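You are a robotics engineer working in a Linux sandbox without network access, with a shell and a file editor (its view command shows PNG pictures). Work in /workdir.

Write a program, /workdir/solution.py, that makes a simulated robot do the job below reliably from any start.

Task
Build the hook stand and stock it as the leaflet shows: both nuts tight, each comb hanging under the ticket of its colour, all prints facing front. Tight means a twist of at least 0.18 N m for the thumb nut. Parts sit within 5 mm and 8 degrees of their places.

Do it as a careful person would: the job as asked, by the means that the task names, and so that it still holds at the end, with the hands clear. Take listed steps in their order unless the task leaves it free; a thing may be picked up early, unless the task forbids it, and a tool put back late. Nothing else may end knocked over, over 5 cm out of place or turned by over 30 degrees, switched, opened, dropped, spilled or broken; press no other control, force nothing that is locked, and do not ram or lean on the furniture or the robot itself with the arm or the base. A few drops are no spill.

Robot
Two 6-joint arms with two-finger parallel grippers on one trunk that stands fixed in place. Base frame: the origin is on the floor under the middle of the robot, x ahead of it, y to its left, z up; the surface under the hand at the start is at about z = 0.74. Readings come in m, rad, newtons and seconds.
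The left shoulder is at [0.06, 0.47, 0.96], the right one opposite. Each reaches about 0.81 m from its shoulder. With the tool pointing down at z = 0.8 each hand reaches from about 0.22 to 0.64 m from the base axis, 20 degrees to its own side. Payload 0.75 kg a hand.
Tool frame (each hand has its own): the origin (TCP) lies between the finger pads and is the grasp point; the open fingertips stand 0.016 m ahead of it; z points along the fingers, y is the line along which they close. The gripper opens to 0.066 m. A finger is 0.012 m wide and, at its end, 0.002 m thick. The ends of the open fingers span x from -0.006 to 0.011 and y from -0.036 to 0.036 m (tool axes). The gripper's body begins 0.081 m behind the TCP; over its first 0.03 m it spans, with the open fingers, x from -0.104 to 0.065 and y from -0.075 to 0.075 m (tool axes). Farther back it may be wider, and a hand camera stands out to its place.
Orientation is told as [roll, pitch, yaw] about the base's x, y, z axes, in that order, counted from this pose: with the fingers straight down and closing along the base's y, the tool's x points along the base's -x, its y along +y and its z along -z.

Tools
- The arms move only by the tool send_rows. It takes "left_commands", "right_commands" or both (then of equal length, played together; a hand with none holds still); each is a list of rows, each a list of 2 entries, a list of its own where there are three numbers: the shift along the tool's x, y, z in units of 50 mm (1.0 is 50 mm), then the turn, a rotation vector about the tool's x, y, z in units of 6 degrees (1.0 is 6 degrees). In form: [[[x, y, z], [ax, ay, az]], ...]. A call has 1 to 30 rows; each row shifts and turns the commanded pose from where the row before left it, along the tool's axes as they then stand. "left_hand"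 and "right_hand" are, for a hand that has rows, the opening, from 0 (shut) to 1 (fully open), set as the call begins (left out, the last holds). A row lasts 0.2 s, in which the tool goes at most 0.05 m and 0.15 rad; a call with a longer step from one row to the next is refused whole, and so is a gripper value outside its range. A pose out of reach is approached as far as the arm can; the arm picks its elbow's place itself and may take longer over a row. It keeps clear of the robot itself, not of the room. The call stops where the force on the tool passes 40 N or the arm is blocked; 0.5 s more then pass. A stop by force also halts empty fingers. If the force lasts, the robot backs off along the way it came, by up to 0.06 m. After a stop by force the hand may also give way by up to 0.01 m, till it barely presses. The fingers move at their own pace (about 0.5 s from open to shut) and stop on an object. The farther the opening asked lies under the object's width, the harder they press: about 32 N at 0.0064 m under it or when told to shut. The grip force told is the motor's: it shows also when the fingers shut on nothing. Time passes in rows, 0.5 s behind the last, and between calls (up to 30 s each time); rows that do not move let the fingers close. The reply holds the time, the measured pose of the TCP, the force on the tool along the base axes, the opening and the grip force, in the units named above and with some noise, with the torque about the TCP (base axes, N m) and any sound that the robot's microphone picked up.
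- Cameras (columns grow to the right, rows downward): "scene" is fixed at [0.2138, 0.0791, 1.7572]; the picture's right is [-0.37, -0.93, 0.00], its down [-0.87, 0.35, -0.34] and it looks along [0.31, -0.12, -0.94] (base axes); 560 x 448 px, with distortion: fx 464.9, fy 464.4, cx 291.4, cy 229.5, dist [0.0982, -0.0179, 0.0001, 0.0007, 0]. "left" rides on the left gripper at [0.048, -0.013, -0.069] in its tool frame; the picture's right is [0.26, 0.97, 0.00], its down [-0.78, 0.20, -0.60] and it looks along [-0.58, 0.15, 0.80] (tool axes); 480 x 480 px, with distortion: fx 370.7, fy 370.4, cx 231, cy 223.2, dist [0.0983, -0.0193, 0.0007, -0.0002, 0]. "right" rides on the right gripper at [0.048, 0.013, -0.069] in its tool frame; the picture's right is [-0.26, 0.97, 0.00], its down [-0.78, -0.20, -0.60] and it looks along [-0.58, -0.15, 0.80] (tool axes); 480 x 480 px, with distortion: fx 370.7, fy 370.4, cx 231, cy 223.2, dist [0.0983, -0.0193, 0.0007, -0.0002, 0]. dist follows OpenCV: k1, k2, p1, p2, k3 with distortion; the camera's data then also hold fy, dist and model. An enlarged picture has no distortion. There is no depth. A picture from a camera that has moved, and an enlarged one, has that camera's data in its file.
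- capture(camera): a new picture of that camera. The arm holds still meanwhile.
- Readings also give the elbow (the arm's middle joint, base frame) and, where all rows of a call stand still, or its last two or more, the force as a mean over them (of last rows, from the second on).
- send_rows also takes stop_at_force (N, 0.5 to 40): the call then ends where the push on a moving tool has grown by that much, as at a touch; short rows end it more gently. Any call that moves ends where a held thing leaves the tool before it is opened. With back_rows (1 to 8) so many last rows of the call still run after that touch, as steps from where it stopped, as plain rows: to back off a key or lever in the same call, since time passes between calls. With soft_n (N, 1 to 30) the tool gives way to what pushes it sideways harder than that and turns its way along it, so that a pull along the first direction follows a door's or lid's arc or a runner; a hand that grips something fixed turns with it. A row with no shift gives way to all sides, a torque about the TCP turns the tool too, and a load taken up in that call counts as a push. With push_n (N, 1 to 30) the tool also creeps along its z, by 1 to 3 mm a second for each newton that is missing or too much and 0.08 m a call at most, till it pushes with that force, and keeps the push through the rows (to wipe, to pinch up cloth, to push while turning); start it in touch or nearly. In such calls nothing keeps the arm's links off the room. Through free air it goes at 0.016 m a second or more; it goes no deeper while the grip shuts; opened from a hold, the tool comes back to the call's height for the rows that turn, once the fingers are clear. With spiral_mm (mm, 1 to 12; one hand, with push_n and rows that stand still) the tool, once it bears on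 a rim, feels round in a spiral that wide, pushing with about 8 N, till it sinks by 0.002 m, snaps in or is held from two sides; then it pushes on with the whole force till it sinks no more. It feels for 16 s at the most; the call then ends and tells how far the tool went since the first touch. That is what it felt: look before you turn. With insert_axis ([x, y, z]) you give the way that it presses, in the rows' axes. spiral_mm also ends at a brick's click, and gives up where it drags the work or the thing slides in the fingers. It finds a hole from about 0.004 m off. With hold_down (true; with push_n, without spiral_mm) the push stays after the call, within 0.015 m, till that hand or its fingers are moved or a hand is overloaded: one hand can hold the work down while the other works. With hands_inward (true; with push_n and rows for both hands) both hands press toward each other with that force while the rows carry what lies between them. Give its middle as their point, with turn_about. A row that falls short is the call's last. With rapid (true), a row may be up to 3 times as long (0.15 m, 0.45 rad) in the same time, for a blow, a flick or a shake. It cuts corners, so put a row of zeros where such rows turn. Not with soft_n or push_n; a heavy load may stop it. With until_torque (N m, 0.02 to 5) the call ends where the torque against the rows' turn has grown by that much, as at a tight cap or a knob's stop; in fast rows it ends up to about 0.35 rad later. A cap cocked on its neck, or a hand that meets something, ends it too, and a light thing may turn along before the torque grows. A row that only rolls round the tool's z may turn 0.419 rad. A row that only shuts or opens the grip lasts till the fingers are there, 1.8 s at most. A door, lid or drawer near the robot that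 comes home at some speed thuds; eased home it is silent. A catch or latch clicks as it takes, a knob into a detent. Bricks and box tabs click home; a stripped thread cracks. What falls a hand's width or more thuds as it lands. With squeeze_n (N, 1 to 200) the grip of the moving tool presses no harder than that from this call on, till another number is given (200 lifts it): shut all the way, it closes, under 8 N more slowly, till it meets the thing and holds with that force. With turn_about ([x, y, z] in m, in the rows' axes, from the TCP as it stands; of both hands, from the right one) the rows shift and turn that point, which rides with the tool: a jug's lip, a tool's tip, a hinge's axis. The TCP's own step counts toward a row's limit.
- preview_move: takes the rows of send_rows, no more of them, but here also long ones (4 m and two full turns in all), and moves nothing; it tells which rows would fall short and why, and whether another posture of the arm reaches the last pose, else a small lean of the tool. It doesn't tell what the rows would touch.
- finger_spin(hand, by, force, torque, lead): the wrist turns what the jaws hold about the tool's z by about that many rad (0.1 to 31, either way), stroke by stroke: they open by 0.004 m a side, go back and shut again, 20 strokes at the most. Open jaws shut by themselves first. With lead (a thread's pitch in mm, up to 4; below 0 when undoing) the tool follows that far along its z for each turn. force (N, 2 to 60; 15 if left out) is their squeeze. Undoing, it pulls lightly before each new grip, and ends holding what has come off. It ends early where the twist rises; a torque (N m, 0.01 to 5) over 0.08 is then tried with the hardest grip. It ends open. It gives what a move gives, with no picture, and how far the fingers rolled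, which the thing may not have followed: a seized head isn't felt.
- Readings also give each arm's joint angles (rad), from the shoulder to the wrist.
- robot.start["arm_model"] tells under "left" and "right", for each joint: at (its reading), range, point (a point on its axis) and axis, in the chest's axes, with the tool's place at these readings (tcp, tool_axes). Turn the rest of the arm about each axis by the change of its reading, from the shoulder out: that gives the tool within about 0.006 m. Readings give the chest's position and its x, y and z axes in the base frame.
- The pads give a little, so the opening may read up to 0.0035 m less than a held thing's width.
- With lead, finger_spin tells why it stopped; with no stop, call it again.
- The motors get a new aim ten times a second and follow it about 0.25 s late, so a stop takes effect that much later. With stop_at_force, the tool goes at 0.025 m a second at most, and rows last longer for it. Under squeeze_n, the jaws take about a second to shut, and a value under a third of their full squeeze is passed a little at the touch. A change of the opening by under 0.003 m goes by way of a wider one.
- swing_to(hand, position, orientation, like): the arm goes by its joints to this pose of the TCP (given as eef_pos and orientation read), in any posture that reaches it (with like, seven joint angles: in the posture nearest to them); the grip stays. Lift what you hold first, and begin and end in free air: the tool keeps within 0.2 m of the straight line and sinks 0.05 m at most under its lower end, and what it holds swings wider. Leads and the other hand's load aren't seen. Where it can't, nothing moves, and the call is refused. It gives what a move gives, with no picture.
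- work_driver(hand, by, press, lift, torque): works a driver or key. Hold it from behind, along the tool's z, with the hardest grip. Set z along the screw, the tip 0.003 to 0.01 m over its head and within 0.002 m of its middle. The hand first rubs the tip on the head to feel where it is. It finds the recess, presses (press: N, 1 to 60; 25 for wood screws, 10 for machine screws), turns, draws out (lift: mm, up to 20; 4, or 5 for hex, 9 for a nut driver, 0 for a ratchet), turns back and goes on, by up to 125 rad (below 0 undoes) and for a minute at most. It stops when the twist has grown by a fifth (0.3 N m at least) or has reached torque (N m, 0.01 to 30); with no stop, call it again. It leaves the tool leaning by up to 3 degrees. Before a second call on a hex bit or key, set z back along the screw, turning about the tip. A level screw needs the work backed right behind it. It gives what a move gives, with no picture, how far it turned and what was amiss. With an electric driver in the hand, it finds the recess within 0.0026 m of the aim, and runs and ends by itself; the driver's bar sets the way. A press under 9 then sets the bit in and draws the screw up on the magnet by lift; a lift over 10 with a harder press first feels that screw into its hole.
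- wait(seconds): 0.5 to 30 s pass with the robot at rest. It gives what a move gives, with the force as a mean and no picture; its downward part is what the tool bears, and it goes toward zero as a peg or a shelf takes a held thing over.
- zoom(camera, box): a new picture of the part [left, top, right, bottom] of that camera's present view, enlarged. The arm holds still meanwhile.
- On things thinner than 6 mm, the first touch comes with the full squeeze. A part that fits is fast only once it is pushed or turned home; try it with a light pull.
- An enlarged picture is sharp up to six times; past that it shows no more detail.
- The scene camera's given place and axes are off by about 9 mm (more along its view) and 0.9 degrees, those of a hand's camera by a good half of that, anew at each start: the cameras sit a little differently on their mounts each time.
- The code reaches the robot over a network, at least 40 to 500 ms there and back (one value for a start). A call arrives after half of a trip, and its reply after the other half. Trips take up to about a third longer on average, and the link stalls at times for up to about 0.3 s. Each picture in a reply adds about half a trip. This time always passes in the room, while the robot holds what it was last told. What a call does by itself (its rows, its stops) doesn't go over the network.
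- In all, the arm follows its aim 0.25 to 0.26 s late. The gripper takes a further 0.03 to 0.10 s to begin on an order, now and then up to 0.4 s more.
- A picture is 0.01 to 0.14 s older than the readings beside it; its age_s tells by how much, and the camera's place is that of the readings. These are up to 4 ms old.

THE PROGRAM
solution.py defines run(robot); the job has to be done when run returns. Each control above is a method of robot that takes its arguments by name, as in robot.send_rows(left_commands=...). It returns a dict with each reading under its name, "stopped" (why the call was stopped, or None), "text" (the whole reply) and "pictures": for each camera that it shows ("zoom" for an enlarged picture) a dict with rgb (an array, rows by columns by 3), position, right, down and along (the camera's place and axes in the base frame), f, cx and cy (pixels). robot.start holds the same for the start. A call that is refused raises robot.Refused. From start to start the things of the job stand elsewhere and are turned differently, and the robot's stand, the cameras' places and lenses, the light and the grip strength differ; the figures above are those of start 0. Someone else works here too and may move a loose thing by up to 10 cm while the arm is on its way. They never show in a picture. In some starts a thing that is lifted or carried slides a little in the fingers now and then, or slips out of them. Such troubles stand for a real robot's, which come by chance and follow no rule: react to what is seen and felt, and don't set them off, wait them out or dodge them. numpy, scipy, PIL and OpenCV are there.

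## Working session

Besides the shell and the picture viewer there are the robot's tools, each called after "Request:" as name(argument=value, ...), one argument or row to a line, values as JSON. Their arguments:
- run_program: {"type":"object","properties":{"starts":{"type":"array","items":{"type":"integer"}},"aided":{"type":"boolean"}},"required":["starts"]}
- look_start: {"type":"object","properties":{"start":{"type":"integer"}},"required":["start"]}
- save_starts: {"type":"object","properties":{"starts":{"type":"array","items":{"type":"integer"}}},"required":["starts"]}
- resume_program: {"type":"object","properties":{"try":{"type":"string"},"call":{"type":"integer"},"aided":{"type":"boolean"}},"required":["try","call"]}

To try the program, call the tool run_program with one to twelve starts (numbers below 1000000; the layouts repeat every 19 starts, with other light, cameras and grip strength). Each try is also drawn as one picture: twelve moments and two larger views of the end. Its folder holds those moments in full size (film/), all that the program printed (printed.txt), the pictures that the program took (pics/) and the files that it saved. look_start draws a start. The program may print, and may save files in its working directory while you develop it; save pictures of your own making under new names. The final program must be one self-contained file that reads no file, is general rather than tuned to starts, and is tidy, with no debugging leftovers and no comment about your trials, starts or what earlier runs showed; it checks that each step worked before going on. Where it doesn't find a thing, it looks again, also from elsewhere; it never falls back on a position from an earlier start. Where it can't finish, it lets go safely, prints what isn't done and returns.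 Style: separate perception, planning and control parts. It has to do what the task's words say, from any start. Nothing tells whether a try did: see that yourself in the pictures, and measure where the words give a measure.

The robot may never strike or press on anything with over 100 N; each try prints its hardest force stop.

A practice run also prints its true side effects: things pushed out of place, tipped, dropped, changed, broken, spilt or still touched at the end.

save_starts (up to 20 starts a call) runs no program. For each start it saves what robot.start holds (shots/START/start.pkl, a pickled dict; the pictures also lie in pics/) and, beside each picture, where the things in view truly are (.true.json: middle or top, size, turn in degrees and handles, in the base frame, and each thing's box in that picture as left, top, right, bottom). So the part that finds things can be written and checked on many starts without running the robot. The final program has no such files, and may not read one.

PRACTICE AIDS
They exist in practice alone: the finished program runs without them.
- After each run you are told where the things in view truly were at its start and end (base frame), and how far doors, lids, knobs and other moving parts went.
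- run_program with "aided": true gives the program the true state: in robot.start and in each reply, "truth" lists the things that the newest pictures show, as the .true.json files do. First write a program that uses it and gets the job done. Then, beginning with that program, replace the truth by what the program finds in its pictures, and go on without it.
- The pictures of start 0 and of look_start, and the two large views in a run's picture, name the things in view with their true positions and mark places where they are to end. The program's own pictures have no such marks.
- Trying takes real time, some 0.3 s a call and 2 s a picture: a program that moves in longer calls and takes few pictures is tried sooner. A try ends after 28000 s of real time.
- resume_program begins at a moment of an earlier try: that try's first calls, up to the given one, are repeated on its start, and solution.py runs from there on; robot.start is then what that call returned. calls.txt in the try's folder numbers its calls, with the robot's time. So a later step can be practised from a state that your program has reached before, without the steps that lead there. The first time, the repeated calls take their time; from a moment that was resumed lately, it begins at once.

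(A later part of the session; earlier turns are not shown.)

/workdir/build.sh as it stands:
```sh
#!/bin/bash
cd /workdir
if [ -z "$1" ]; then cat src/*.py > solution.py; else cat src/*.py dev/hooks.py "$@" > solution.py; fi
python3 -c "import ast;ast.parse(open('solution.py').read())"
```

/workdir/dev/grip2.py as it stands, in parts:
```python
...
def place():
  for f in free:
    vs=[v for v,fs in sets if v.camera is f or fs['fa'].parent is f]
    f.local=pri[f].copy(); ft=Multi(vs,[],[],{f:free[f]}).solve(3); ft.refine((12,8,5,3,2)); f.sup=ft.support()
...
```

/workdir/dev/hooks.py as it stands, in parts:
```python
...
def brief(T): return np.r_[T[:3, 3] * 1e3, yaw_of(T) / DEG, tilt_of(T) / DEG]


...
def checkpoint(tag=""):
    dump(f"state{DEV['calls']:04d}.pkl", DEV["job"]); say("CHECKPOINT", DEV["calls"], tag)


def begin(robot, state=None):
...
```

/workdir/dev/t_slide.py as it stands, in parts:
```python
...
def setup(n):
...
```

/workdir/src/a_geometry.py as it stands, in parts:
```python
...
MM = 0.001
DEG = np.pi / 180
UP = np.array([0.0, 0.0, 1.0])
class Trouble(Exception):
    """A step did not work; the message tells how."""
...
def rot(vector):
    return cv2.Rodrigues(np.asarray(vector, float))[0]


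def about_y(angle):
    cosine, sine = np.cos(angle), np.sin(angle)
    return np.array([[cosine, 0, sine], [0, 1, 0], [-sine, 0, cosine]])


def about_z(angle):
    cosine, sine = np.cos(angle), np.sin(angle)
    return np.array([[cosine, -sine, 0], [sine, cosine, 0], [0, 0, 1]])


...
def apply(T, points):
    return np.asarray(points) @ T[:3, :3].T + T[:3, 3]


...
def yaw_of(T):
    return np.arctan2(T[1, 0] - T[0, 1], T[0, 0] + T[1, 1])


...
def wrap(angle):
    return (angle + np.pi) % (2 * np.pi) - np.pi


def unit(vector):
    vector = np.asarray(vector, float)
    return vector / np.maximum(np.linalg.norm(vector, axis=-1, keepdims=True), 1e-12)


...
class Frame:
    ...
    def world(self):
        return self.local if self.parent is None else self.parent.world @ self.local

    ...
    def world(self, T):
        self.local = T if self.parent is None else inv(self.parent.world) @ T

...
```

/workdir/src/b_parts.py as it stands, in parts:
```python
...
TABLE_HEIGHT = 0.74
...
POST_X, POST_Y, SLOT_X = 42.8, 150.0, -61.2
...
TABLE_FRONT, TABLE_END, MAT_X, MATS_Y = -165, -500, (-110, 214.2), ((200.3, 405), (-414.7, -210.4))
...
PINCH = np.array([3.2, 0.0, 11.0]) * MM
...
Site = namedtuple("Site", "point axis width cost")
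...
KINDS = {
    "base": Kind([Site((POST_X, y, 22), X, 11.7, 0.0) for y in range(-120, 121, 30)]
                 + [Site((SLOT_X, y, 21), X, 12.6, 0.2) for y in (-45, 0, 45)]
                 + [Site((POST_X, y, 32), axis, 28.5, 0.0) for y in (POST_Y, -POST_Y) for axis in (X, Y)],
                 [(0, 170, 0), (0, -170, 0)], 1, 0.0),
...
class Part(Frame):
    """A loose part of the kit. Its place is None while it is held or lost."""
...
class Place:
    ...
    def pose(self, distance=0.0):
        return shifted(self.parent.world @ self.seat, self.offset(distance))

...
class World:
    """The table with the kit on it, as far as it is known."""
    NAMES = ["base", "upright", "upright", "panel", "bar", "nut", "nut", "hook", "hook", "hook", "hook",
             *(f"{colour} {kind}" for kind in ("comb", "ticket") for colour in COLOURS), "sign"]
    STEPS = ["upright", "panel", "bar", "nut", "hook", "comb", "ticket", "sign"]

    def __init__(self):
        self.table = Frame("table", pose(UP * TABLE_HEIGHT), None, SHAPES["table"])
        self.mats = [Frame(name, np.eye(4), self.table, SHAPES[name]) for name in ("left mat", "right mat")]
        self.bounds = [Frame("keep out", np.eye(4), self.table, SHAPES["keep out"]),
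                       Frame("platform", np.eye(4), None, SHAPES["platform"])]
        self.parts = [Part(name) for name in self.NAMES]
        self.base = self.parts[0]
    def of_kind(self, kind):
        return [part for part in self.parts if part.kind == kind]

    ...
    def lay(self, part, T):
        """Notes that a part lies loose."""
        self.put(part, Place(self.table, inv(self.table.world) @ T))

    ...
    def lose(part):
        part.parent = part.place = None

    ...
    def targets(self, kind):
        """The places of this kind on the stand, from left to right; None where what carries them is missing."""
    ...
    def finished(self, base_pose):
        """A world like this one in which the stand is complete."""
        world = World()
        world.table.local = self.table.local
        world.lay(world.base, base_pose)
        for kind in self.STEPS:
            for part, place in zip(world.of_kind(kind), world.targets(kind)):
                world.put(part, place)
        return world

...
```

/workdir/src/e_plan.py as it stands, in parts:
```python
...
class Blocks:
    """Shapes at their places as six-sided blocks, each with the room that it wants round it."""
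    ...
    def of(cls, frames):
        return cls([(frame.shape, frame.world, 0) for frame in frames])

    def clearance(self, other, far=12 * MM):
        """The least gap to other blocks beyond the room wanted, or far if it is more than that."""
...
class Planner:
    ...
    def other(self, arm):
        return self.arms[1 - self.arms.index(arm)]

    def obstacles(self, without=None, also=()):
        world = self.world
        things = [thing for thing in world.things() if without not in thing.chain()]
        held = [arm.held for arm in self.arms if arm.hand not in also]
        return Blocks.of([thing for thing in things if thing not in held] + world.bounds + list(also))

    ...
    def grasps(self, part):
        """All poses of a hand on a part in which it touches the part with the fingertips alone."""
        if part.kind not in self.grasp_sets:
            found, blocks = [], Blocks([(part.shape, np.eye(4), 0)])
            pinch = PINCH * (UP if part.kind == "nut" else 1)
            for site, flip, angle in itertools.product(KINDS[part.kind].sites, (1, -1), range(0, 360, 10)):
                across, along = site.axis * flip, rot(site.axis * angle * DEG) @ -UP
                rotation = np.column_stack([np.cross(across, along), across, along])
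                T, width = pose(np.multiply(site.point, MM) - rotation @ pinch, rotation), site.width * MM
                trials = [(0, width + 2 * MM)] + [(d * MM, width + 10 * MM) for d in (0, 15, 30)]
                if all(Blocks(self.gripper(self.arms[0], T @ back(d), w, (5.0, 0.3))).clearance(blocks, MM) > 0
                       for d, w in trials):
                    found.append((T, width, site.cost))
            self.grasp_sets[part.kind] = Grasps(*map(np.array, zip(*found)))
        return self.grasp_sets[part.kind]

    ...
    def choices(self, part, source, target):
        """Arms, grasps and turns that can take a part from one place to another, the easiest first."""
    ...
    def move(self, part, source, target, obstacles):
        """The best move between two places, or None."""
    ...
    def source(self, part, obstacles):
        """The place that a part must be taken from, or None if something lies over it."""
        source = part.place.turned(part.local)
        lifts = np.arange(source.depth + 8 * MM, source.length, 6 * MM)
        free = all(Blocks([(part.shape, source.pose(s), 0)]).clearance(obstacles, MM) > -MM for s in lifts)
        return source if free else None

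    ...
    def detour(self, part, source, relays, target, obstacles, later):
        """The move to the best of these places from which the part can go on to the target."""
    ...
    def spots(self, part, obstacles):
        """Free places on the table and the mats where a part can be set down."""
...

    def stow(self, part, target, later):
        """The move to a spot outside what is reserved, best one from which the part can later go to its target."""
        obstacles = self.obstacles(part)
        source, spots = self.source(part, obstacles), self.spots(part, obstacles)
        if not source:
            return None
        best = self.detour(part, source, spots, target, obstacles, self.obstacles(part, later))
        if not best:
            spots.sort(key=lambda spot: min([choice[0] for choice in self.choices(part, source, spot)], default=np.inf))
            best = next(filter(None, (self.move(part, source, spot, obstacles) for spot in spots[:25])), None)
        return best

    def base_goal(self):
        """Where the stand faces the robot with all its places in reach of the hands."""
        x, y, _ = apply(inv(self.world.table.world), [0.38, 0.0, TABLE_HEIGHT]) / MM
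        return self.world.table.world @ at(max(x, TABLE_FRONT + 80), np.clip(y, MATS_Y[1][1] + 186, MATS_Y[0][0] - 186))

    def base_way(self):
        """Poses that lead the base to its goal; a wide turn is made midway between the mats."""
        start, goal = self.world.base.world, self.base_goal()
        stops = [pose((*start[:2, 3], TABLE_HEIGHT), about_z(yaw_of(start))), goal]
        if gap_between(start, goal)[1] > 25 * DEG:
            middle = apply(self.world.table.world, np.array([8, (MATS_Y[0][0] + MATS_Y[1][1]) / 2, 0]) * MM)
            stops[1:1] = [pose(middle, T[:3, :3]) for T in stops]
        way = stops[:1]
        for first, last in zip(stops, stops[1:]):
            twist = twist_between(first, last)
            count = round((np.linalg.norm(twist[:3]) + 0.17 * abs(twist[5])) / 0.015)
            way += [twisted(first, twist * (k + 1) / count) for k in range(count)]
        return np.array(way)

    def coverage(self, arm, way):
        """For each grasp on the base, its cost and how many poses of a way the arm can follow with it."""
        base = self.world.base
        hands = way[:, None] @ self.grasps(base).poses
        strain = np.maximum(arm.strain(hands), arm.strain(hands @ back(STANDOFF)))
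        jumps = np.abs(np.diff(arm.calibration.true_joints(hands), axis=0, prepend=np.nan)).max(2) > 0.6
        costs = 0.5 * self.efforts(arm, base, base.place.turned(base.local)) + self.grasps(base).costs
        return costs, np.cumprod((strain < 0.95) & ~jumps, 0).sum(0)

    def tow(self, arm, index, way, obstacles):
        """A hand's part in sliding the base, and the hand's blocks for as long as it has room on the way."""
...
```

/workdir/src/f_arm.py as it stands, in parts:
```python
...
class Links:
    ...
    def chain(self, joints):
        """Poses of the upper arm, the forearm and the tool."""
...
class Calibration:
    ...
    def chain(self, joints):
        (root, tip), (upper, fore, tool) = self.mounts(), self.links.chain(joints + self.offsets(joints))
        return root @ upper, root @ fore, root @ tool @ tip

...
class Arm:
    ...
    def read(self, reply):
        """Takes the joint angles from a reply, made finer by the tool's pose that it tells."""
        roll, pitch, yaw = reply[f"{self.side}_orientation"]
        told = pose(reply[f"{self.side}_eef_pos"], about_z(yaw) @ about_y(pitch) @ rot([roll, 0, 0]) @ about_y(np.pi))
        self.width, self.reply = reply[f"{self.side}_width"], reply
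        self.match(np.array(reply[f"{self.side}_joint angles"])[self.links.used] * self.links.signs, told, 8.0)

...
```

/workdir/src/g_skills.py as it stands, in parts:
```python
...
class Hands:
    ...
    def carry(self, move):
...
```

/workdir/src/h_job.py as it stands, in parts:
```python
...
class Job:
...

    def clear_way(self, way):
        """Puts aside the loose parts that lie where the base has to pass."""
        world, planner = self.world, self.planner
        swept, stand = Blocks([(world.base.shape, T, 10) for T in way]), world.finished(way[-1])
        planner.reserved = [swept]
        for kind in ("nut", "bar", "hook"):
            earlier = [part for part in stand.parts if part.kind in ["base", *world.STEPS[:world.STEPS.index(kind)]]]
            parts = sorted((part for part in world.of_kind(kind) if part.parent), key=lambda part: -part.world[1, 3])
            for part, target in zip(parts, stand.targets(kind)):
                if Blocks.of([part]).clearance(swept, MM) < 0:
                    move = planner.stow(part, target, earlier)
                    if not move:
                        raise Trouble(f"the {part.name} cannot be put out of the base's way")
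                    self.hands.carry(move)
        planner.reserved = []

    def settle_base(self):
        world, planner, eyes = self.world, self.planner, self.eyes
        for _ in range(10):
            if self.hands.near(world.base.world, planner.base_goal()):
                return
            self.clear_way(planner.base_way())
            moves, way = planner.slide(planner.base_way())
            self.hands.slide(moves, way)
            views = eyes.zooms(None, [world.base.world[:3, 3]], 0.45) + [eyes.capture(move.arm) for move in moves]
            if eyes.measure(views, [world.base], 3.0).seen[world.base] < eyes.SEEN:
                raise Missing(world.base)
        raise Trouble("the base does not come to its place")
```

```bash
cd /workdir; python3 - <<'E'
s=open('src/b_parts.py').read()
s=s.replace("+ [Site((POST_X, y, 32), axis, 28.5, 0.0) for y in (POST_Y, -POST_Y) for axis in (X, Y)],","+ [Site((POST_X, y, z), axis, 28.5, cost) for y in (POST_Y, -POST_Y)\n                    for z, axis, cost in ((32, X, 0.0), (40.5, Y, 0.8))],")
open('src/b_parts.py','w').write(s)
E
python3 dev/t_slide.py 0 3 10 14 17 0r 3r 12r 16r 1r
```

```text
0 [577.  -4. 740.  -7.   0.] goal [385.   0. 740.   0.   0.]
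   15 / 15 [('l', [0.043, 0.15], [0.6, 0.0, -0.8]), ('r', [0.043, -0.15], [0.8, 0.0, -0.6])] [385.   0.  -0.] 1.3s
3 [ 602. -107.  740.    0.    0.] goal [385.  -85.7 740.    0.    0. ]
   5 / 16 [('r', [-0.061, 0.0], [0.0, 0.3, -0.9])] [ 544.13 -101.32    0.  ] 1.2s
   12 / 12 [('l', [0.043, 0.15], [0.8, 0.0, -0.6]), ('r', [0.043, -0.15], [0.0, 0.0, -1.0])] [385.  -85.7   0. ] 0.2s
10 [549.  94. 740. 177.   0.] goal [380.   75.6 740.    0.    0. ]
   23 / 47 [('l', [0.043, -0.15], [0.0, 0.0, -1.0]), ('r', [0.043, 0.15], [0.0, -0.2, -1.0])] [428.    94.95 106.2 ] 1.4s
   9 / 25 [('l', [0.043, -0.15], [0.0, -0.5, -0.9]), ('r', [0.043, 0.15], [0.6, 0.0, -0.8])] [428.    94.95  65.74] 0.2s
   5 / 17 [('l', [0.043, 0.0], [0.0, -0.2, -1.0])] [428.    94.95  45.51] 0.1s
   5 / 13 [('l', [0.043, 0.0], [0.0, -0.2, -1.0])] [428.    94.95  25.29] 0.1s
   9 / 9 [('l', [0.043, 0.15], [0.0, -0.2, -1.0]), ('r', [0.043, -0.15], [0.5, 0.0, -0.9])] [380.   75.6   0. ] 0.1s
14 [518.  80. 740. 178.   0.] goal [380.   75.6 740.    0.    0. ]
   21 / 45 [('l', [0.043, -0.15], [0.0, 0.0, -1.0]), ('r', [0.043, 0.15], [0.0, -0.2, -1.0])] [428.    94.95 106.8 ] 1.1s
   9 / 25 [('l', [0.043, -0.15], [0.0, -0.5, -0.9]), ('r', [0.043, 0.15], [0.6, 0.0, -0.8])] [428.    94.95  66.11] 0.1s
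   5 / 17 [('l', [0.043, 0.0], [0.0, -0.2, -1.0])] [428.    94.95  45.77] 0.1s
   5 / 13 [('l', [0.043, 0.0], [0.0, -0.2, -1.0])] [428.    94.95  25.43] 0.1s
   9 / 9 [('l', [0.043, 0.15], [0.0, -0.2, -1.0]), ('r', [0.043, -0.15], [0.5, 0.0, -0.9])] [380.   75.6   0. ] 0.1s
17 [568.   5. 740. 173.   0.] goal [380.   0. 740.   0.   0.]
   23 / 47 [('l', [0.043, -0.15], [-0.3, 0.0, -0.9]), ('r', [0.043, 0.15], [0.0, -0.2, -1.0])] [428.    -5.05 106.85] 1.1s
   25 / 25 [('l', [0.043, 0.15], [0.0, -0.2, -1.0]), ('r', [-0.061, -0.045], [0.0, -0.2, -1.0])] [380.   0.   0.] 0.2s
0 [577.  -4. 740. 173.   0.] goal [385.   0. 740.   0.   0.]
   20 / 48 [('l', [0.043, -0.15], [-0.5, 0.0, -0.9]), ('r', [0.043, 0.15], [0.0, -0.3, -0.9])] [478.    -5.05 111.94] 1.1s
   18 / 29 [('l', [0.043, 0.15], [0.0, -0.2, -1.0]), ('r', [-0.061, -0.045], [0.0, -0.3, -0.9])] [478.    -5.05  25.44] 0.1s
   12 / 12 [('l', [0.043, 0.15], [0.0, -0.2, -1.0]), ('r', [0.043, -0.15], [0.5, 0.0, -0.9])] [385.   0.   0.] 0.1s
3 [ 602. -107.  740.  180.    0.] goal [385.  -85.7 740.    0.    0. ]
   16 / 51 [('l', [0.043, -0.15], [-0.5, 0.0, -0.9]), ('r', [0.043, 0.15], [0.0, 0.0, -1.0])] [ 478.   -105.05 -145.  ] 1.0s
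   14 / 36 [('l', [0.043, -0.15], [0.6, 0.0, -0.8]), ('r', [0.043, 0.15], [0.0, 0.5, -0.9])] [ 478.   -105.05  -80.  ] 0.2s
   5 / 23 [('r', [0.043, 0.0], [0.0, 0.3, -0.9])] [ 478.   -105.05  -60.  ] 0.1s
   5 / 19 [('r', [0.043, 0.0], [0.0, 0.2, -1.0])] [ 478.   -105.05  -40.  ] 0.1s
   5 / 15 [('r', [0.043, 0.0], [0.0, 0.3, -0.9])] [ 478.   -105.05  -20.  ] 0.1s
   11 / 11 [('l', [0.043, 0.15], [0.6, 0.0, -0.8]), ('r', [0.043, -0.15], [0.0, 0.2, -1.0])] [385.  -85.7  -0. ] 0.1s
12 [620.  49. 740. 179.   0.] goal [385.   25.6 740.    0.    0. ]
   20 / 51 [('l', [0.043, -0.15], [-0.3, 0.0, -0.9]), ('r', [0.043, 0.15], [-0.5, 0.0, -0.9])] [478.    44.95 127.86] 1.3s
   12 / 32 [('l', [0.043, -0.12], [0.0, -0.6, -0.8]), ('r', [0.043, 0.15], [0.6, 0.0, -0.8])] [478.    44.95  71.6 ] 0.5s
   5 / 21 [('l', [0.043, 0.0], [0.0, -0.3, -0.9])] [478.    44.95  51.14] 1.2s
   5 / 17 [('l', [0.043, 0.0], [0.0, -0.3, -0.9])] [478.    44.95  30.69] 0.1s
   13 / 13 [('l', [0.043, 0.15], [0.0, -0.2, -1.0]), ('r', [0.043, -0.15], [0.5, 0.0, -0.9])] [385.   25.6   0. ] 0.1s
16 [ 591. -103.  740.  178.    0.] goal [380.  -85.7 740.    0.    0. ]
   24 / 50 [('l', [0.043, -0.15], [-0.5, 0.0, -0.9]), ('r', [0.043, 0.15], [0.0, 0.0, -1.0])] [ 428.   -105.05  116.97] 1.3s
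   20 / 27 [('l', [0.043, 0.15], [-0.3, 0.0, -0.9]), ('r', [-0.061, -0.045], [0.0, -0.2, -1.0])] [ 428.   -105.05   20.34] 0.8s
   8 / 8 [('l', [0.043, 0.15], [0.0, -0.3, -0.9]), ('r', [0.043, -0.15], [0.0, 0.0, -1.0])] [380.  -85.7  -0. ] 0.1s
1 [ 464. -115.  740. -179.    0.] goal [380.  -85.7 740.    0.    0. ]
   17 / 43 [('l', [0.043, -0.15], [0.0, 0.0, -1.0]), ('r', [0.043, 0.15], [0.0, 0.0, -1.0])] [ 378.   -105.05 -127.86] 1.4s
   11 / 27 [('l', [-0.061, -0.045], [0.0, 0.3, -0.9]), ('r', [0.043, 0.15], [0.0, 0.2, -1.0])] [ 378.   -105.05  -76.71] 0.3s
   5 / 17 [('r', [0.043, 0.0], [0.0, 0.2, -1.0])] [ 378.   -105.05  -56.26] 0.1s
   13 / 13 [('l', [0.043, 0.15], [0.6, 0.0, -0.8]), ('r', [0.043, -0.15], [0.0, 0.0, -1.0])] [380.  -85.7   0. ] 0.1s
```

```bash
cd /workdir; python3 - <<'E'
s=open('src/e_plan.py').read()
a=s.index('    def base_way(self):'); b=s.index('    def coverage(')
s=s[:a]+'''    def base_way(self):
        """Poses that lead the base to its goal. A wide turn is made midway between the mats.

        Half a turn goes the way round in which the arm that has farther to reach ends up with the nearer end.
        """
        start, goal = self.world.base.world, self.base_goal()
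        yaw, turn = yaw_of(start), wrap(yaw_of(goal) - yaw_of(start))
        stops = [(*start[:2, 3], yaw), (*goal[:2, 3], yaw + turn)]
        if abs(turn) > 25 * DEG:
            x, y, _ = apply(self.world.table.world, np.array([8, (MATS_Y[0][0] + MATS_Y[1][1]) / 2, 0]) * MM)
            if abs(turn) > 160 * DEG and turn * y < 0:
                turn -= np.sign(turn) * 2 * np.pi
            stops[1:] = [(x, y, yaw), (x, y, yaw + turn), (*goal[:2, 3], yaw + turn)]
        way = stops[:1]
        for first, last in zip(stops, stops[1:]):
            change = np.subtract(last, first)
            count = round((np.linalg.norm(change[:2]) + 0.17 * abs(change[2])) / 0.015)
            way += [first + change * (k + 1) / count for k in range(count)]
        return np.array([pose((x, y, TABLE_HEIGHT), about_z(yaw)) for x, y, yaw in way])

'''+s[b:]
open('src/e_plan.py','w').write(s)
E
python3 dev/t_slide.py 7 10 14 17 0r 3r 12r 16r 1r 8r 15r | cut -c1-150
cat > exp/e11.py <<'E'
def run(robot):
    job=begin(robot,'/workdir/runs/012_start0/state0024.pkl')
    for p in job.world.parts: p.lies=Part(p.name).lies
    job.settle_base()
    checkpoint('base')
E
./build.sh exp/e11.py
```

```text
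7 [ 562.   26.  740. -177.    0.] goal [380.   0. 740.   0.   0.]
   25 / 49 [('l', [0.043, -0.15], [-0.3, 0.0, -0.9]), ('r', [0.043, 0.15], [0.0, -0.2, -1.0])] [428.    -5.05 106.75] 1.4s
   25 / 25 [('l', [0.043, 0.15], [0.0, -0.2, -1.0]), ('r', [-0.061, -0.045], [0.0, -0.3, -0.9])] [380.   0.   0.] 0.2s
10 [549.  94. 740. 177.   0.] goal [380.   75.6 740.    0.    0. ]
   15 / 48 [('l', [0.043, -0.15], [0.0, 0.2, -1.0]), ('r', [0.043, 0.15], [0.0, -0.3, -0.9])] [ 428.     94.95 -152.5 ] 1.8s
   5 / 34 [('l', [0.043, 0.0], [0.0, 0.2, -1.0])] [ 428.     94.95 -132.17] 0.3s
   5 / 30 [('l', [0.043, 0.0], [0.0, 0.2, -1.0])] [ 428.     94.95 -111.83] 0.3s
   21 / 26 [('l', [-0.061, 0.045], [0.0, 0.2, -1.0]), ('r', [0.043, -0.15], [-0.2, 0.0, -1.0])] [428.    94.95 -10.17] 1.0s
   6 / 6 [('l', [0.043, 0.15], [0.0, -0.2, -1.0]), ('r', [0.043, -0.15], [0.0, 0.2, -1.0])] [380.   75.6  -0. ] 0.1s
14 [518.  80. 740. 178.   0.] goal [380.   75.6 740.    0.    0. ]
   14 / 46 [('l', [0.043, -0.15], [0.0, 0.2, -1.0]), ('r', [0.043, 0.15], [0.0, 0.0, -1.0])] [ 428.     94.95 -146.61] 1.9s
   5 / 33 [('l', [0.043, 0.0], [0.0, 0.2, -1.0])] [ 428.     94.95 -126.39] 0.2s
   5 / 29 [('l', [0.043, 0.0], [0.0, 0.2, -1.0])] [ 428.     94.95 -106.17] 0.3s
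   20 / 25 [('l', [-0.061, 0.045], [0.0, 0.2, -1.0]), ('r', [0.043, -0.15], [-0.2, 0.0, -1.0])] [428.    94.95 -10.11] 0.8s
   6 / 6 [('l', [0.043, 0.15], [0.0, -0.2, -1.0]), ('r', [0.043, -0.15], [0.0, 0.2, -1.0])] [380.   75.6   0. ] 0.1s
17 [568.   5. 740. 173.   0.] goal [380.   0. 740.   0.   0.]
   23 / 47 [('l', [0.043, -0.15], [-0.3, 0.0, -0.9]), ('r', [0.043, 0.15], [0.0, -0.2, -1.0])] [428.    -5.05 106.85] 1.5s
   25 / 25 [('l', [0.043, 0.15], [0.0, -0.2, -1.0]), ('r', [-0.061, -0.045], [0.0, -0.2, -1.0])] [380.   0.   0.] 0.2s
0 [577.  -4. 740. 173.   0.] goal [385.   0. 740.   0.   0.]
   20 / 48 [('l', [0.043, -0.15], [-0.5, 0.0, -0.9]), ('r', [0.043, 0.15], [0.0, -0.3, -0.9])] [478.    -5.05 111.94] 1.5s
   18 / 29 [('l', [0.043, 0.15], [0.0, -0.2, -1.0]), ('r', [-0.061, -0.045], [0.0, -0.3, -0.9])] [478.    -5.05  25.44] 0.2s
   12 / 12 [('l', [0.043, 0.15], [0.0, -0.2, -1.0]), ('r', [0.043, -0.15], [0.5, 0.0, -0.9])] [385.   0.  -0.] 0.1s
3 [ 602. -107.  740.  180.    0.] goal [385.  -85.7 740.    0.    0. ]
   19 / 51 [('l', [0.043, -0.15], [-0.5, 0.0, -0.9]), ('r', [0.043, 0.15], [0.0, 0.2, -1.0])] [ 478.   -105.05  130.  ] 1.9s
   3 / 33 [('l', [0.043, -0.15], [-0.6, 0.0, -0.8]), ('r', [0.043, 0.15], [0.0, 0.0, -1.0])] [ 478.   -105.05  120.  ] 0.2s
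   18 / 31 [('l', [0.043, 0.15], [-0.5, 0.0, -0.9]), ('r', [-0.061, -0.045], [0.0, -0.3, -0.9])] [ 478.   -105.05   35.  ] 0.2s
   14 / 14 [('l', [0.043, 0.15], [0.0, -0.3, -0.9]), ('r', [0.043, -0.15], [0.3, 0.0, -0.9])] [385.  -85.7   0. ] 0.2s
12 [620.  49. 740. 179.   0.] goal [385.   25.6 740.    0.    0. ]
   17 / 52 [('l', [0.043, -0.15], [0.0, 0.3, -0.9]), ('r', [0.043, 0.15], [-0.5, 0.0, -0.9])] [ 478.     44.95 -145.81] 1.6s
   3 / 36 [('l', [-0.061, 0.045], [0.0, 0.5, -0.9]), ('r', [0.043, -0.15], [-0.8, 0.0, -0.6])] [ 478.     44.95 -135.75] 0.4s
   22 / 34 [('l', [-0.061, 0.045], [0.0, 0.3, -0.9]), ('r', [0.043, -0.15], [-0.5, 0.0, -0.9])] [478.    44.95 -30.17] 0.2s
   13 / 13 [('l', [0.043, 0.15], [0.3, 0.0, -0.9]), ('r', [0.043, -0.15], [0.0, 0.2, -1.0])] [385.   25.6  -0. ] 0.2s
16 [ 591. -103.  740.  178.    0.] goal [380.  -85.7 740.    0.    0. ]
   24 / 50 [('l', [0.043, -0.15], [-0.5, 0.0, -0.9]), ('r', [0.043, 0.15], [0.0, 0.0, -1.0])] [ 428.   -105.05  116.97] 1.4s
   20 / 27 [('l', [0.043, 0.15], [-0.3, 0.0, -0.9]), ('r', [-0.061, -0.045], [0.0, -0.2, -1.0])] [ 428.   -105.05   20.34] 0.9s
   8 / 8 [('l', [0.043, 0.15], [0.0, -0.3, -0.9]), ('r', [0.043, -0.15], [0.0, 0.0, -1.0])] [380.  -85.7  -0. ] 0.1s
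1 [ 464. -115.  740. -179.    0.] goal [380.  -85.7 740.    0.    0. ]
   22 / 44 [('l', [0.043, -0.15], [-0.5, 0.0, -0.9]), ('r', [0.043, 0.15], [0.0, 0.2, -1.0])] [ 378.   -105.05  105.58] 1.2s
   5 / 23 [('r', [0.043, 0.0], [0.0, -0.3, -0.9])] [ 378.   -105.05   85.47] 0.2s
   19 / 19 [('l', [0.043, 0.15], [0.0, 0.0, -1.0]), ('r', [0.043, -0.15], [0.0, -0.3, -0.9])] [380.  -85.7   0. ] 0.3s
8 [ 543.   86.  740. -179.    0.] goal [380.   75.6 740.    0.    0. ]
   15 / 47 [('l', [0.043, -0.15], [0.0, 0.2, -1.0]), ('r', [0.043, 0.15], [-0.5, 0.0, -0.9])] [ 428.     94.95 -148.31] 1.7s
   5 / 33 [('l', [0.043, 0.0], [0.0, 0.2, -1.0])] [ 428.     94.95 -127.86] 0.2s
   5 / 29 [('l', [0.043, 0.0], [0.0, 0.2, -1.0])] [ 428.     94.95 -107.4 ] 0.3s
   20 / 25 [('l', [-0.061, 0.045], [0.0, 0.2, -1.0]), ('r', [0.043, -0.15], [-0.2, 0.0, -1.0])] [428.    94.95 -10.23] 0.7s
   6 / 6 [('l', [0.043, 0.15], [0.0, -0.2, -1.0]), ('r', [0.043, -0.15], [0.0, 0.2, -1.0])] [380.   75.6   0. ] 0.1s
15 [ 594.  -56.  740. -175.    0.] goal [385.  -35.7 740.    0.    0. ]
   22 / 52 [('l', [0.043, -0.15], [-0.5, 0.0, -0.9]), ('r', [0.043, 0.12], [0.0, -0.2, -1.0])] [478.   -55.05 120.  ] 1.4s
   20 / 31 [('l', [0.043, 0.15], [-0.3, 0.0, -0.9]), ('r', [-0.061, -0.045], [0.0, -0.3, -0.9])] [478.   -55.05  25.  ] 0.2s
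   12 / 12 [('l', [0.043, 0.15], [0.0, -0.3, -0.9]), ('r', [0.043, -0.15], [0.3, 0.0, -0.9])] [385.  -35.7   0. ] 0.1s
```

Request:
resume_program(
  try="012_start0",
  call=24,
)

```text
start 0: the program crashed; ended at 142 s after 57 calls; force stops 0; side effects: none; picture: runs/016_start0/film.png
truly, at the start (base frame, m): hook stand base middle [0.577, -0.004, 0.762], turned -97.0 degrees; upright middle [0.655, 0.245, 0.829], turned -90.0 degrees; upright middle [0.655, 0.305, 0.829], turned -90.0 degrees; dotted back panel middle [0.52, 0.38, 0.812], turned 0.0 degrees; hook bar middle [0.438, -0.027, 0.751], turned -88.0 degrees; display hook middle [0.434, -0.233, 0.779], turned -90.0 degrees; green comb middle [0.647, -0.335, 0.801], turned -90.0 degrees; green ticket middle [0.465, 0.24, 0.766], turned -90.0 degrees; display hook middle [0.434, -0.285, 0.779], turned -90.0 degrees; pink comb middle [0.567, -0.255, 0.801], turned -90.0 degrees; pink ticket middle [0.545, 0.24, 0.766], turned -90.0 degrees; display hook middle [0.434, -0.337, 0.779], turned -90.0 degrees; orange comb middle [0.647, -0.255, 0.801], turned -90.0 degrees; orange ticket middle [0.465, 0.31, 0.766], turned -90.0 degrees; display hook middle [0.434, -0.389, 0.779], turned -90.0 degrees; purple comb middle [0.567, -0.335, 0.801], turned -90.0 degrees
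truly, at the end (base frame, m): hook stand base middle [0.577, -0.004, 0.762], turned -97.0 degrees; upright middle [0.655, 0.245, 0.829], turned -90.0 degrees; upright middle [0.655, 0.305, 0.829], turned -90.0 degrees; dotted back panel middle [0.52, 0.38, 0.812], turned 0.0 degrees; hook bar middle [0.438, -0.027, 0.751], turned -88.0 degrees; display hook middle [0.434, -0.233, 0.779], turned -90.0 degrees; green comb middle [0.647, -0.335, 0.801], turned -90.0 degrees; green ticket middle [0.465, 0.24, 0.766], turned -90.0 degrees; display hook middle [0.434, -0.285, 0.779], turned -90.0 degrees; pink comb middle [0.567, -0.255, 0.801], turned -90.0 degrees; pink ticket middle [0.545, 0.24, 0.766], turned -90.0 degrees; display hook middle [0.434, -0.337, 0.779], turned -90.0 degrees; orange comb middle [0.647, -0.255, 0.801], turned -90.0 degrees; orange ticket middle [0.465, 0.31, 0.766], turned -90.0 degrees; display hook middle [0.434, -0.389, 0.779], turned -90.0 degrees; purple comb middle [0.567, -0.335, 0.801], turned -90.0 degrees
2.8] F [3.1 2.5 3. ] 
[59 117s 57r]  look6 x1.0 010_right:0.69/74 011_zoom:0.79/44 | nut:0.69/74 | right hand [-0.  -0.1 -0.2  0.1  0.   0. ]; nut [-0.   0.2  0.  -0.  -0.  -0.1] 0.1s
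[60 119s 58r]    step err [-0.6  0.3 -0.2] 0.3d lag [-1.5 -7.   6.6 -4.  -4.7  3.1] F [1.7 3.7 3.4] 
[61 120s 58r]    step err [1.1 1.6 1.5] 0.7d lag [-2.3 -4.1  7.5 -2.4 -0.   4. ] F [-0.1  0.9  3.7] 
[62 121s 59r]    step err [-0.5 -2.9 -1. ] 0.5d lag [ 1.5 -4.9  4.7 -4.4 -5.  10.2] F [-6.9 -6.7  1.9] 
[63 122s 59r]    step err [-1.3  0.3 -1.3] 0.4d lag [-3.  -8.2  4.9  0.8 -6.6 -2.4] F [-1.3 -2.4 -3.6] 
[64 123s 60r]    step err [-0.9  0.4 -1.2] 0.2d lag [-2.4 -8.5  1.3 -5.4 -0.1  2.4] F [-2.2 -1.4 -4.3] 
[65 124s 60r]   width 0.0 -> 27.3 force 31.9
[66 125s 61r]   path right 3 0.2s
[71 131s 69r]  look7 x1.0 012_right:0.52/319 013_zoom:0.67/213 | nut:0.56/87 | right hand [-0.5 -1.3 -0.3 -0.1 -0.1  0.3]; nut [-1.  -1.4 -0.6 -0.  -0.7 -0.1] 0.3s
[72 133s 70r]    step err [2.8 1.  1.6] 0.7d lag [ -1.7  -4.4   1.3 -17.2   0.2  14.6] F [3.3 0.2 4.3] s 13.8 off [ 2.8  1.1 -0. ]
[73 134s 71r]    step err [ 0.4 -0.4 -1.2] 0.1d lag [ -0.6  -7.8   2.6 -16.5   2.7  13.5] F [-0.6  0.1  2.7] s 4.8 off [ 0.4 -0.4  0.1]
[74 135s 71r]    step err [-1.3  0.  -0.1] 0.5d lag [ -1.1  -8.3   2.9 -18.1  -3.2   9.2] F [-1.9 -1.1  3.9] s 1.8 off [-1.2 -0.1 -0.1]
[75 136s 72r]    step err [1.1 0.4 1.7] 0.2d lag [ -1.5  -4.1   2.6 -18.3  -1.7  11.6] F [-5.2 -0.3  8.5] s 0.5 off [ 0.8  0.4 -0.1]
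[76 137s 73r]    step err [1.6 0.4 3.1] 0.3d lag [ -3.6   1.3   5.9 -15.2  -7.   11. ] F [-0.2  1.2 11.1] s 0.5 off [1.8 0.5 0. ]
[78 140s 75r]   width 44.8 -> 45.1 force 0.0
[81 142s 78r]  look8 x1.0 014_zoom:0.69/284 015_right:0.73/478 | nut:0.76/92 | right hand [-0.2 -0.5 -0.5 -0.3 -0.2 -0.2]; nut [ 0.2 -1.6 -0.  -0.   0.  -0.2] 0.4s
[81 142s 78r]  done; misfit [2.5 0.2]
Traceback (most recent call last):
  File "solution.py", line 2392, in run
    job.settle_base()
    ~~~~~~~~~~~~~~~^^
  File "solution.py", line 2222, in settle_base
    self.clear_way(planner.base_way())
    ~~~~~~~~~~~~~~^^^^^^^^^^^^^^^^^^^^
  File "solution.py", line 2213, in clear_way
    raise Trouble(f"the {part.name} cannot be put out of the base's way")
<run_path>.Trouble: the bar cannot be put out of the base's way
```

```bash
cd /workdir; head -22 runs/016_start0/printed.txt | cut -c1-230; cat > dev/t1.py <<'E'
from t_slide import *
j=setup(10); w=j.world; pl=j.planner; w.lose(w.of_kind('bar')[0])
w.lay(w.base,pose((0.428,0.095,0.74),about_z(-150*DEG)))
way=pl.base_way(); G=pl.grasps(w.base); ob=pl.obstacles(w.base)
for arm in j.arms[1:]:
    c,n=pl.coverage(arm,way)
    for k in np.nonzero(np.isfinite(c)&(n>2))[0]:
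        m,b=pl.tow(arm,k,way[:n[k]],ob)
        print(arm.side,apply(G.poses[k],PINCH)*1e3,G.poses[k][:3,2],round(G.poses[k][2,0],1),round(c[k],1),n[k],len(b))
j=setup(0); w=j.world; pl=j.planner; bar=w.of_kind('bar')[0]
way=pl.base_way(); pl.reserved=[Blocks([(w.base.shape,T,10) for T in way])]
ob=pl.obstacles(bar); src=pl.source(bar,ob); print(src)
for s in pl.spots(bar,ob): print(brief(s.seat),len(pl.choices(bar,src,s)),pl.move(bar,src,s,ob) is not None)
E
python3 dev/t1.py
```

```text
[24 64s 10r] CARRY nut left cost 4.06 width 27 open [44.8 44.8] from [ 335.4   90.9  740.  -168.     0. ] to [419.7 261.7 746.   90.4   0. ] depth 0 z [  0.   0. -10.] [  0.  -0. -10.] xz -0.0 strain 0.00 0.00
[24 64s 10r]   path left 1 0.1s
[27 74s 18r]  look1 x1.0 000_left:0.68/166 001_zoom:0.00/0 | nut:0.72/67 | left hand [ 0.7 -0.   1.8  0.1 -0.4 -0.1]; nut [ 0.6  0.1 -0.   0.  -0.   0.4]; base [-1.3  0.6 -0.1  0.  -0.  -0.3] 0.3s
[29 77s 19r]    step err [ 0.6 -2.   0.9] 0.3d lag [-1.5  0.1 -6.5 -4.   1.2 -0.5] F [0.4 0.  2.7] 
[30 78s 19r]    step err [ 0.7 -2.1  0.4] 0.4d lag [-0.5 -2.3  0.1 -2.6  1.   0.5] F [ 1.7 -2.7  3.2] 
[32 78s 21r]  look2 x1.0 002_left:0.65/89 003_zoom:0.00/0 | nut:0.62/83 | left hand [ 0.1  0.   0.2 -0.  -0.   0. ]; nut [-0.1 -0.  -0.   0.   0.  -0.2]; base [-0.  0. -0.  0. -0. -0.] 0.1s
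[33 80s 22r]    step err [0.5 0.3 0.6] 0.4d lag [-1.4 -0.9  0.1 -3.3  0.1  0.4] F [ 1.7 -2.1  2.5] 
[34 81s 23r]    step err [0.1 0.3 0.7] 0.4d lag [-1.9  1.  -0.9 -3.5 -0.8  0.3] F [ 1.8 -0.5  4.6] 
[35 82s 23r]    step err [-1.3  0.8 -0.8] 0.1d lag [-1.4 -0.6 -1.5 -1.6 -4.8 -0. ] F [-3.8  6.9  3.6] 
[36 83s 24r]   width 0.0 -> 27.5 force 31.4
[37 84s 25r]   path left 2 0.2s
[41 91s 32r]  look3 x1.0 004_left:0.68/226 005_zoom:0.52/49 | nut:0.61/92 | left hand [-0.7  0.5  0.3 -0.   0.1  0.1]; nut [-1.4  0.  -0.1  0.7  2.1 -0. ] 0.5s
[42 93s 33r]    step err [-0.6 -1.  -1.9] 0.5d lag [  6.1   2.3 -15.7   8.1  13.9  -2.8] F [-9.9  4.9  1.5] s 10.3 off [-0.6 -1.  -0.1]
[43 94s 34r]    step err [0.4 0.9 0.6] 0.3d lag [ 2.3  0.5 -9.9 11.7  3.8 -6.8] F [-8.6  5.2  2.6] s 6.5 off [0.2 0.6 0. ]
[44 95s 35r]    step err [0.1 0.4 0. ] 0.3d lag [ 2.  -0.4 -8.3  9.9  1.2 -5.7] F [-8.4  5.2  4.4] s 3.5 off [0.2 0.5 0. ]
[45 96s 35r]    step err [0.8 0.2 0.6] 0.3d lag [ 0.4  0.6 -7.3 11.1  1.1 -7.8] F [-6.5  3.9  4. ] s 1.3 off [ 0.8  0.3 -0.1]
[46 97s 36r]    step err [ 1.  -0.1  2.2] 0.1d lag [-0.2  4.5 -4.5  9.9 -3.7 -4.2] F [-3.2  3.   8. ] s 0.5 off [ 1.3  0.  -0.1]
[48 100s 38r]   width 44.8 -> 45.3 force 0.0
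[51 102s 41r]  look4 x1.0 006_zoom:0.76/88 007_left:0.64/377 | nut:0.77/102 | left hand [-0.7 -0.1 -0.3 -0.2 -0.4  0. ]; nut [ 0.   0.1 -0.1  0.  -0.   0.1] 0.4s
[51 102s 41r]  done; misfit [1.4 0.1]
[51 102s 47r] CARRY nut right cost 4.14 width 27 open [44.8 44.8] from [ 384.3 -159.1  740.    43.5    0. ] to [ 469.9 -461.   740.     0.4    0. ] depth 0 z [ 1.2 -1.3 -9.8] [ 0.  -1.7 -9.8] xz 0.2 strain 0.00 0.00
[51 102s 47r]   path right 1 0.1s
right [ 42.8 150.   40.5] [-0.17  0.   -0.98] -0.2 0.9 4 1
right [ 42.8 150.   40.5] [-0.34  0.   -0.94] -0.3 0.8 6 1
right [ 42.8 150.   40.5] [-0.5   0.   -0.87] -0.5 1.1 8 1
<sol.Place object at 0x7f087d5b1f40>
[ 39. 450.   0.  90.   0.] 7 False
[  39. -458.    0.   90.    0.] 18 True
[ 39. 470.   0.  90.   0.] 7 False
[ 74. 450.   0.  90.   0.] 6 False
[  74. -458.    0.   90.    0.] 17 True
[ 74. 470.   0.  90.   0.] 6 False
[109. 450.   0.  90.   0.] 4 False
[ 109. -458.    0.   90.    0.] 15 True
[109. 470.   0.  90.   0.] 4 False
```

```bash
cd /workdir; python3 - <<'E'
s=open('src/b_parts.py').read()
s=s.replace("""                 + [Site((SLOT_X, y, 21), X, 12.6, 0.2) for y in (-45, 0, 45)]
""","""                 + [Site((POST_X, y, 24.5), about_y(lean * DEG) @ X, 15, 1.5) for y in (-115, -60, 60, 115)
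                    for lean in (-20, 20)]
                 + [Site((SLOT_X, y, 21), X, 12.6, 0.2) for y in (-45, 0, 45)]
""").replace("for y in range(-120, 121, 30)]","for y in (-115, -60, 0, 60, 115)]")
open('src/b_parts.py','w').write(s)
s=open('src/e_plan.py').read()
s=s.replace("across, along = site.axis * flip, rot(site.axis * angle * DEG) @ -UP","across, along = site.axis * flip, rot(site.axis * angle * DEG) @ unit(site.axis * site.axis[2] - UP)")
s=s.replace('''    def obstacles(self, without=None, also=()):
        world = self.world
        things = [thing for thing in world.things() if without not in thing.chain()]''','''    def obstacles(self, *without, also=()):
        world = self.world
        things = [thing for thing in world.things() if set(without).isdisjoint(thing.chain())]''')
a=s.index('    def stow(self'); b=s.index('    def base_goal(')
s=s[:a]+'''    def stow(self, part, target, built, gone=()):
        """The move to a spot that is not reserved; best to one from which it can go on once these parts are built."""
        obstacles = self.obstacles(part, *gone)
        source, spots = self.source(part, obstacles), self.spots(part, obstacles)
        if not source:
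            return None
        best = self.detour(part, source, spots, target, obstacles, self.obstacles(part, self.world.base, *gone, also=built))
        if not best:
            spots.sort(key=lambda spot: min([choice[0] for choice in self.choices(part, source, spot)], default=np.inf))
            best = next(filter(None, (self.move(part, source, spot, obstacles) for spot in spots[:25])), None)
        return best

'''+s[b:]
open('src/e_plan.py','w').write(s)

s=open('src/h_job.py').read()
a=s.index('    def clear_way(self'); b=s.index('    def settle_base(')
s=s[:a]+'''    def clear_way(self, way):
        """Puts aside the loose parts that lie where the base has to pass; the long bar has first choice of a spot."""
        world, planner = self.world, self.planner
        swept, stand = Blocks([(world.base.shape, T, 10) for T in way]), world.finished(way[-1])

        def stow(part, gone=()):
            if not part.parent or all(Blocks.of([part]).clearance(zone, MM) > 0 for zone in planner.reserved):
                return None
            built = [done for done in stand.parts if world.STEPS.index(done.kind) < world.STEPS.index(part.kind)]
            further_left = sum(other.world[1, 3] > part.world[1, 3] for other in world.of_kind(part.kind))
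            move = planner.stow(part, stand.targets(part.kind)[further_left], built, gone)
            if not move:
                raise Trouble(f"the {part.name} cannot be put out of the base's way")
            return move

        (bar,), small = world.of_kind("bar"), world.of_kind("nut") + world.of_kind("hook")
        planner.reserved = [swept]
        foreseen = stow(bar, [part for part in small if part.place and not part.place.depth])
        for part in small + [bar]:
            kept = [Blocks([(bar.shape, foreseen.place.pose(), 20)])] if foreseen and part is not bar else []
            planner.reserved = [swept] + kept
            move = stow(part)
            if move:
                self.hands.carry(move)
        planner.reserved = []

'''+s[b:]
open('src/h_job.py','w').write(s)
s=open('src/b_parts.py').read()
s=s.replace('STEPS = ["upright",','STEPS = ["base", "upright",').replace("for kind in self.STEPS:","for kind in self.STEPS[1:]:")
open('src/b_parts.py','w').write(s)
E
python3 dev/t_slide.py 7 10 14 17 0r 3r 12r 16r 1r 8r 15r | cut -c1-150
```

```text
7 [ 562.   26.  740. -177.    0.] goal [380.   0. 740.   0.   0.]
   25 / 49 [('l', [0.043, -0.15], [-0.3, 0.0, -0.9]), ('r', [0.043, 0.15], [0.0, -0.2, -1.0])] [428.    -5.05 106.75] 1.4s
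   25 / 25 [('l', [0.043, 0.15], [0.0, -0.2, -1.0]), ('r', [-0.061, -0.045], [0.0, -0.3, -0.9])] [380.   0.   0.] 0.2s
10 [549.  94. 740. 177.   0.] goal [380.   75.6 740.    0.    0. ]
   15 / 48 [('l', [0.043, -0.15], [0.0, 0.2, -1.0]), ('r', [0.043, 0.15], [0.0, -0.3, -0.9])] [ 428.     94.95 -152.5 ] 1.6s
   7 / 34 [('l', [0.043, -0.15], [0.0, 0.0, -1.0]), ('r', [0.043, 0.115], [-0.3, 0.0, -0.9])] [ 428.     94.95 -122.  ] 0.3s
   21 / 28 [('l', [-0.061, 0.045], [0.0, 0.2, -1.0]), ('r', [0.043, -0.15], [-0.3, 0.0, -0.9])] [428.    94.95 -20.33] 0.4s
   8 / 8 [('l', [0.043, 0.15], [0.0, 0.0, -1.0]), ('r', [0.043, -0.15], [0.0, 0.3, -0.9])] [380.   75.6   0. ] 0.1s
14 [518.  80. 740. 178.   0.] goal [380.   75.6 740.    0.    0. ]
   14 / 46 [('l', [0.043, -0.15], [0.0, 0.2, -1.0]), ('r', [0.043, 0.15], [0.0, 0.0, -1.0])] [ 428.     94.95 -146.61] 1.6s
   6 / 33 [('l', [0.043, -0.15], [0.0, 0.0, -1.0]), ('r', [0.043, 0.115], [-0.3, 0.0, -0.9])] [ 428.     94.95 -121.33] 0.2s
   21 / 28 [('l', [-0.061, 0.045], [0.0, 0.2, -1.0]), ('r', [0.043, -0.15], [-0.3, 0.0, -0.9])] [428.    94.95 -20.22] 0.4s
   8 / 8 [('l', [0.043, 0.15], [0.0, 0.0, -1.0]), ('r', [0.043, -0.15], [0.0, 0.3, -0.9])] [380.   75.6   0. ] 0.1s
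17 [568.   5. 740. 173.   0.] goal [380.   0. 740.   0.   0.]
   23 / 47 [('l', [0.043, -0.15], [-0.3, 0.0, -0.9]), ('r', [0.043, 0.15], [0.0, -0.2, -1.0])] [428.    -5.05 106.85] 1.4s
   25 / 25 [('l', [0.043, 0.15], [0.0, -0.2, -1.0]), ('r', [-0.061, -0.045], [0.0, -0.2, -1.0])] [380.   0.   0.] 0.2s
0 [577.  -4. 740. 173.   0.] goal [385.   0. 740.   0.   0.]
   20 / 48 [('l', [0.043, -0.15], [-0.5, 0.0, -0.9]), ('r', [0.043, 0.15], [0.0, -0.3, -0.9])] [478.    -5.05 111.94] 1.6s
   18 / 29 [('l', [0.043, 0.15], [0.0, -0.2, -1.0]), ('r', [-0.061, -0.045], [0.0, -0.3, -0.9])] [478.    -5.05  25.44] 0.2s
   12 / 12 [('l', [0.043, 0.15], [0.0, -0.2, -1.0]), ('r', [0.043, -0.15], [0.5, 0.0, -0.9])] [385.   0.  -0.] 0.1s
3 [ 602. -107.  740.  180.    0.] goal [385.  -85.7 740.    0.    0. ]
   19 / 51 [('l', [0.043, -0.15], [-0.5, 0.0, -0.9]), ('r', [0.043, 0.15], [0.0, 0.2, -1.0])] [ 478.   -105.05  130.  ] 1.8s
   3 / 33 [('l', [0.043, -0.15], [-0.6, 0.0, -0.8]), ('r', [0.043, 0.15], [0.0, 0.0, -1.0])] [ 478.   -105.05  120.  ] 0.1s
   18 / 31 [('l', [0.043, 0.15], [-0.5, 0.0, -0.9]), ('r', [-0.061, -0.045], [0.0, -0.3, -0.9])] [ 478.   -105.05   35.  ] 0.2s
   14 / 14 [('l', [0.043, 0.15], [0.0, -0.3, -0.9]), ('r', [0.043, -0.15], [0.3, 0.0, -0.9])] [385.  -85.7   0. ] 0.1s
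12 [620.  49. 740. 179.   0.] goal [385.   25.6 740.    0.    0. ]
   17 / 52 [('l', [0.043, -0.15], [0.0, 0.3, -0.9]), ('r', [0.043, 0.15], [-0.5, 0.0, -0.9])] [ 478.     44.95 -145.81] 1.7s
   6 / 36 [('l', [0.043, -0.15], [0.0, 0.2, -1.0]), ('r', [0.043, 0.115], [-0.3, 0.0, -0.9])] [ 478.     44.95 -120.67] 0.4s
   21 / 31 [('l', [-0.061, 0.045], [0.0, 0.3, -0.9]), ('r', [0.043, -0.15], [-0.3, 0.0, -0.9])] [478.    44.95 -20.11] 0.2s
   11 / 11 [('l', [0.043, 0.15], [0.3, 0.0, -0.9]), ('r', [0.043, -0.15], [0.0, 0.2, -1.0])] [385.   25.6   0. ] 0.1s
16 [ 591. -103.  740.  178.    0.] goal [380.  -85.7 740.    0.    0. ]
   24 / 50 [('l', [0.043, -0.15], [-0.5, 0.0, -0.9]), ('r', [0.043, 0.15], [0.0, 0.0, -1.0])] [ 428.   -105.05  116.97] 1.6s
   20 / 27 [('l', [0.043, 0.15], [-0.3, 0.0, -0.9]), ('r', [-0.061, -0.045], [0.0, -0.2, -1.0])] [ 428.   -105.05   20.34] 0.7s
   8 / 8 [('l', [0.043, 0.15], [0.0, -0.3, -0.9]), ('r', [0.043, -0.15], [0.0, 0.0, -1.0])] [380.  -85.7  -0. ] 0.1s
1 [ 464. -115.  740. -179.    0.] goal [380.  -85.7 740.    0.    0. ]
   22 / 44 [('l', [0.043, -0.15], [-0.5, 0.0, -0.9]), ('r', [0.043, 0.15], [0.0, 0.2, -1.0])] [ 378.   -105.05  105.58] 1.8s
   10 / 23 [('l', [0.043, 0.115], [-0.3, 0.0, -0.9]), ('r', [0.043, -0.15], [0.0, -0.5, -0.9])] [ 378.   -105.05   60.33] 0.2s
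   14 / 14 [('l', [0.043, 0.15], [0.0, 0.0, -1.0]), ('r', [0.043, -0.15], [0.0, -0.3, -0.9])] [380.  -85.7   0. ] 0.1s
8 [ 543.   86.  740. -179.    0.] goal [380.   75.6 740.    0.    0. ]
   21 / 47 [('l', [0.043, -0.15], [0.0, 0.2, -1.0]), ('r', [0.043, 0.115], [-0.3, 0.0, -0.9])] [ 428.     94.95 -117.63] 1.5s
   20 / 27 [('l', [-0.061, 0.045], [0.0, 0.2, -1.0]), ('r', [0.043, -0.15], [-0.3, 0.0, -0.9])] [428.    94.95 -20.46] 0.4s
   8 / 8 [('l', [0.043, 0.15], [0.0, 0.0, -1.0]), ('r', [0.043, -0.15], [0.0, 0.3, -0.9])] [380.   75.6  -0. ] 0.1s
15 [ 594.  -56.  740. -175.    0.] goal [385.  -35.7 740.    0.    0. ]
   22 / 52 [('l', [0.043, -0.15], [-0.5, 0.0, -0.9]), ('r', [0.043, 0.115], [0.0, -0.2, -1.0])] [478.   -55.05 120.  ] 1.4s
   20 / 31 [('l', [0.043, 0.15], [-0.3, 0.0, -0.9]), ('r', [-0.061, -0.045], [0.0, -0.3, -0.9])] [478.   -55.05  25.  ] 0.2s
   12 / 12 [('l', [0.043, 0.15], [0.0, -0.3, -0.9]), ('r', [0.043, -0.15], [0.3, 0.0, -0.9])] [385.  -35.7   0. ] 0.1s
```

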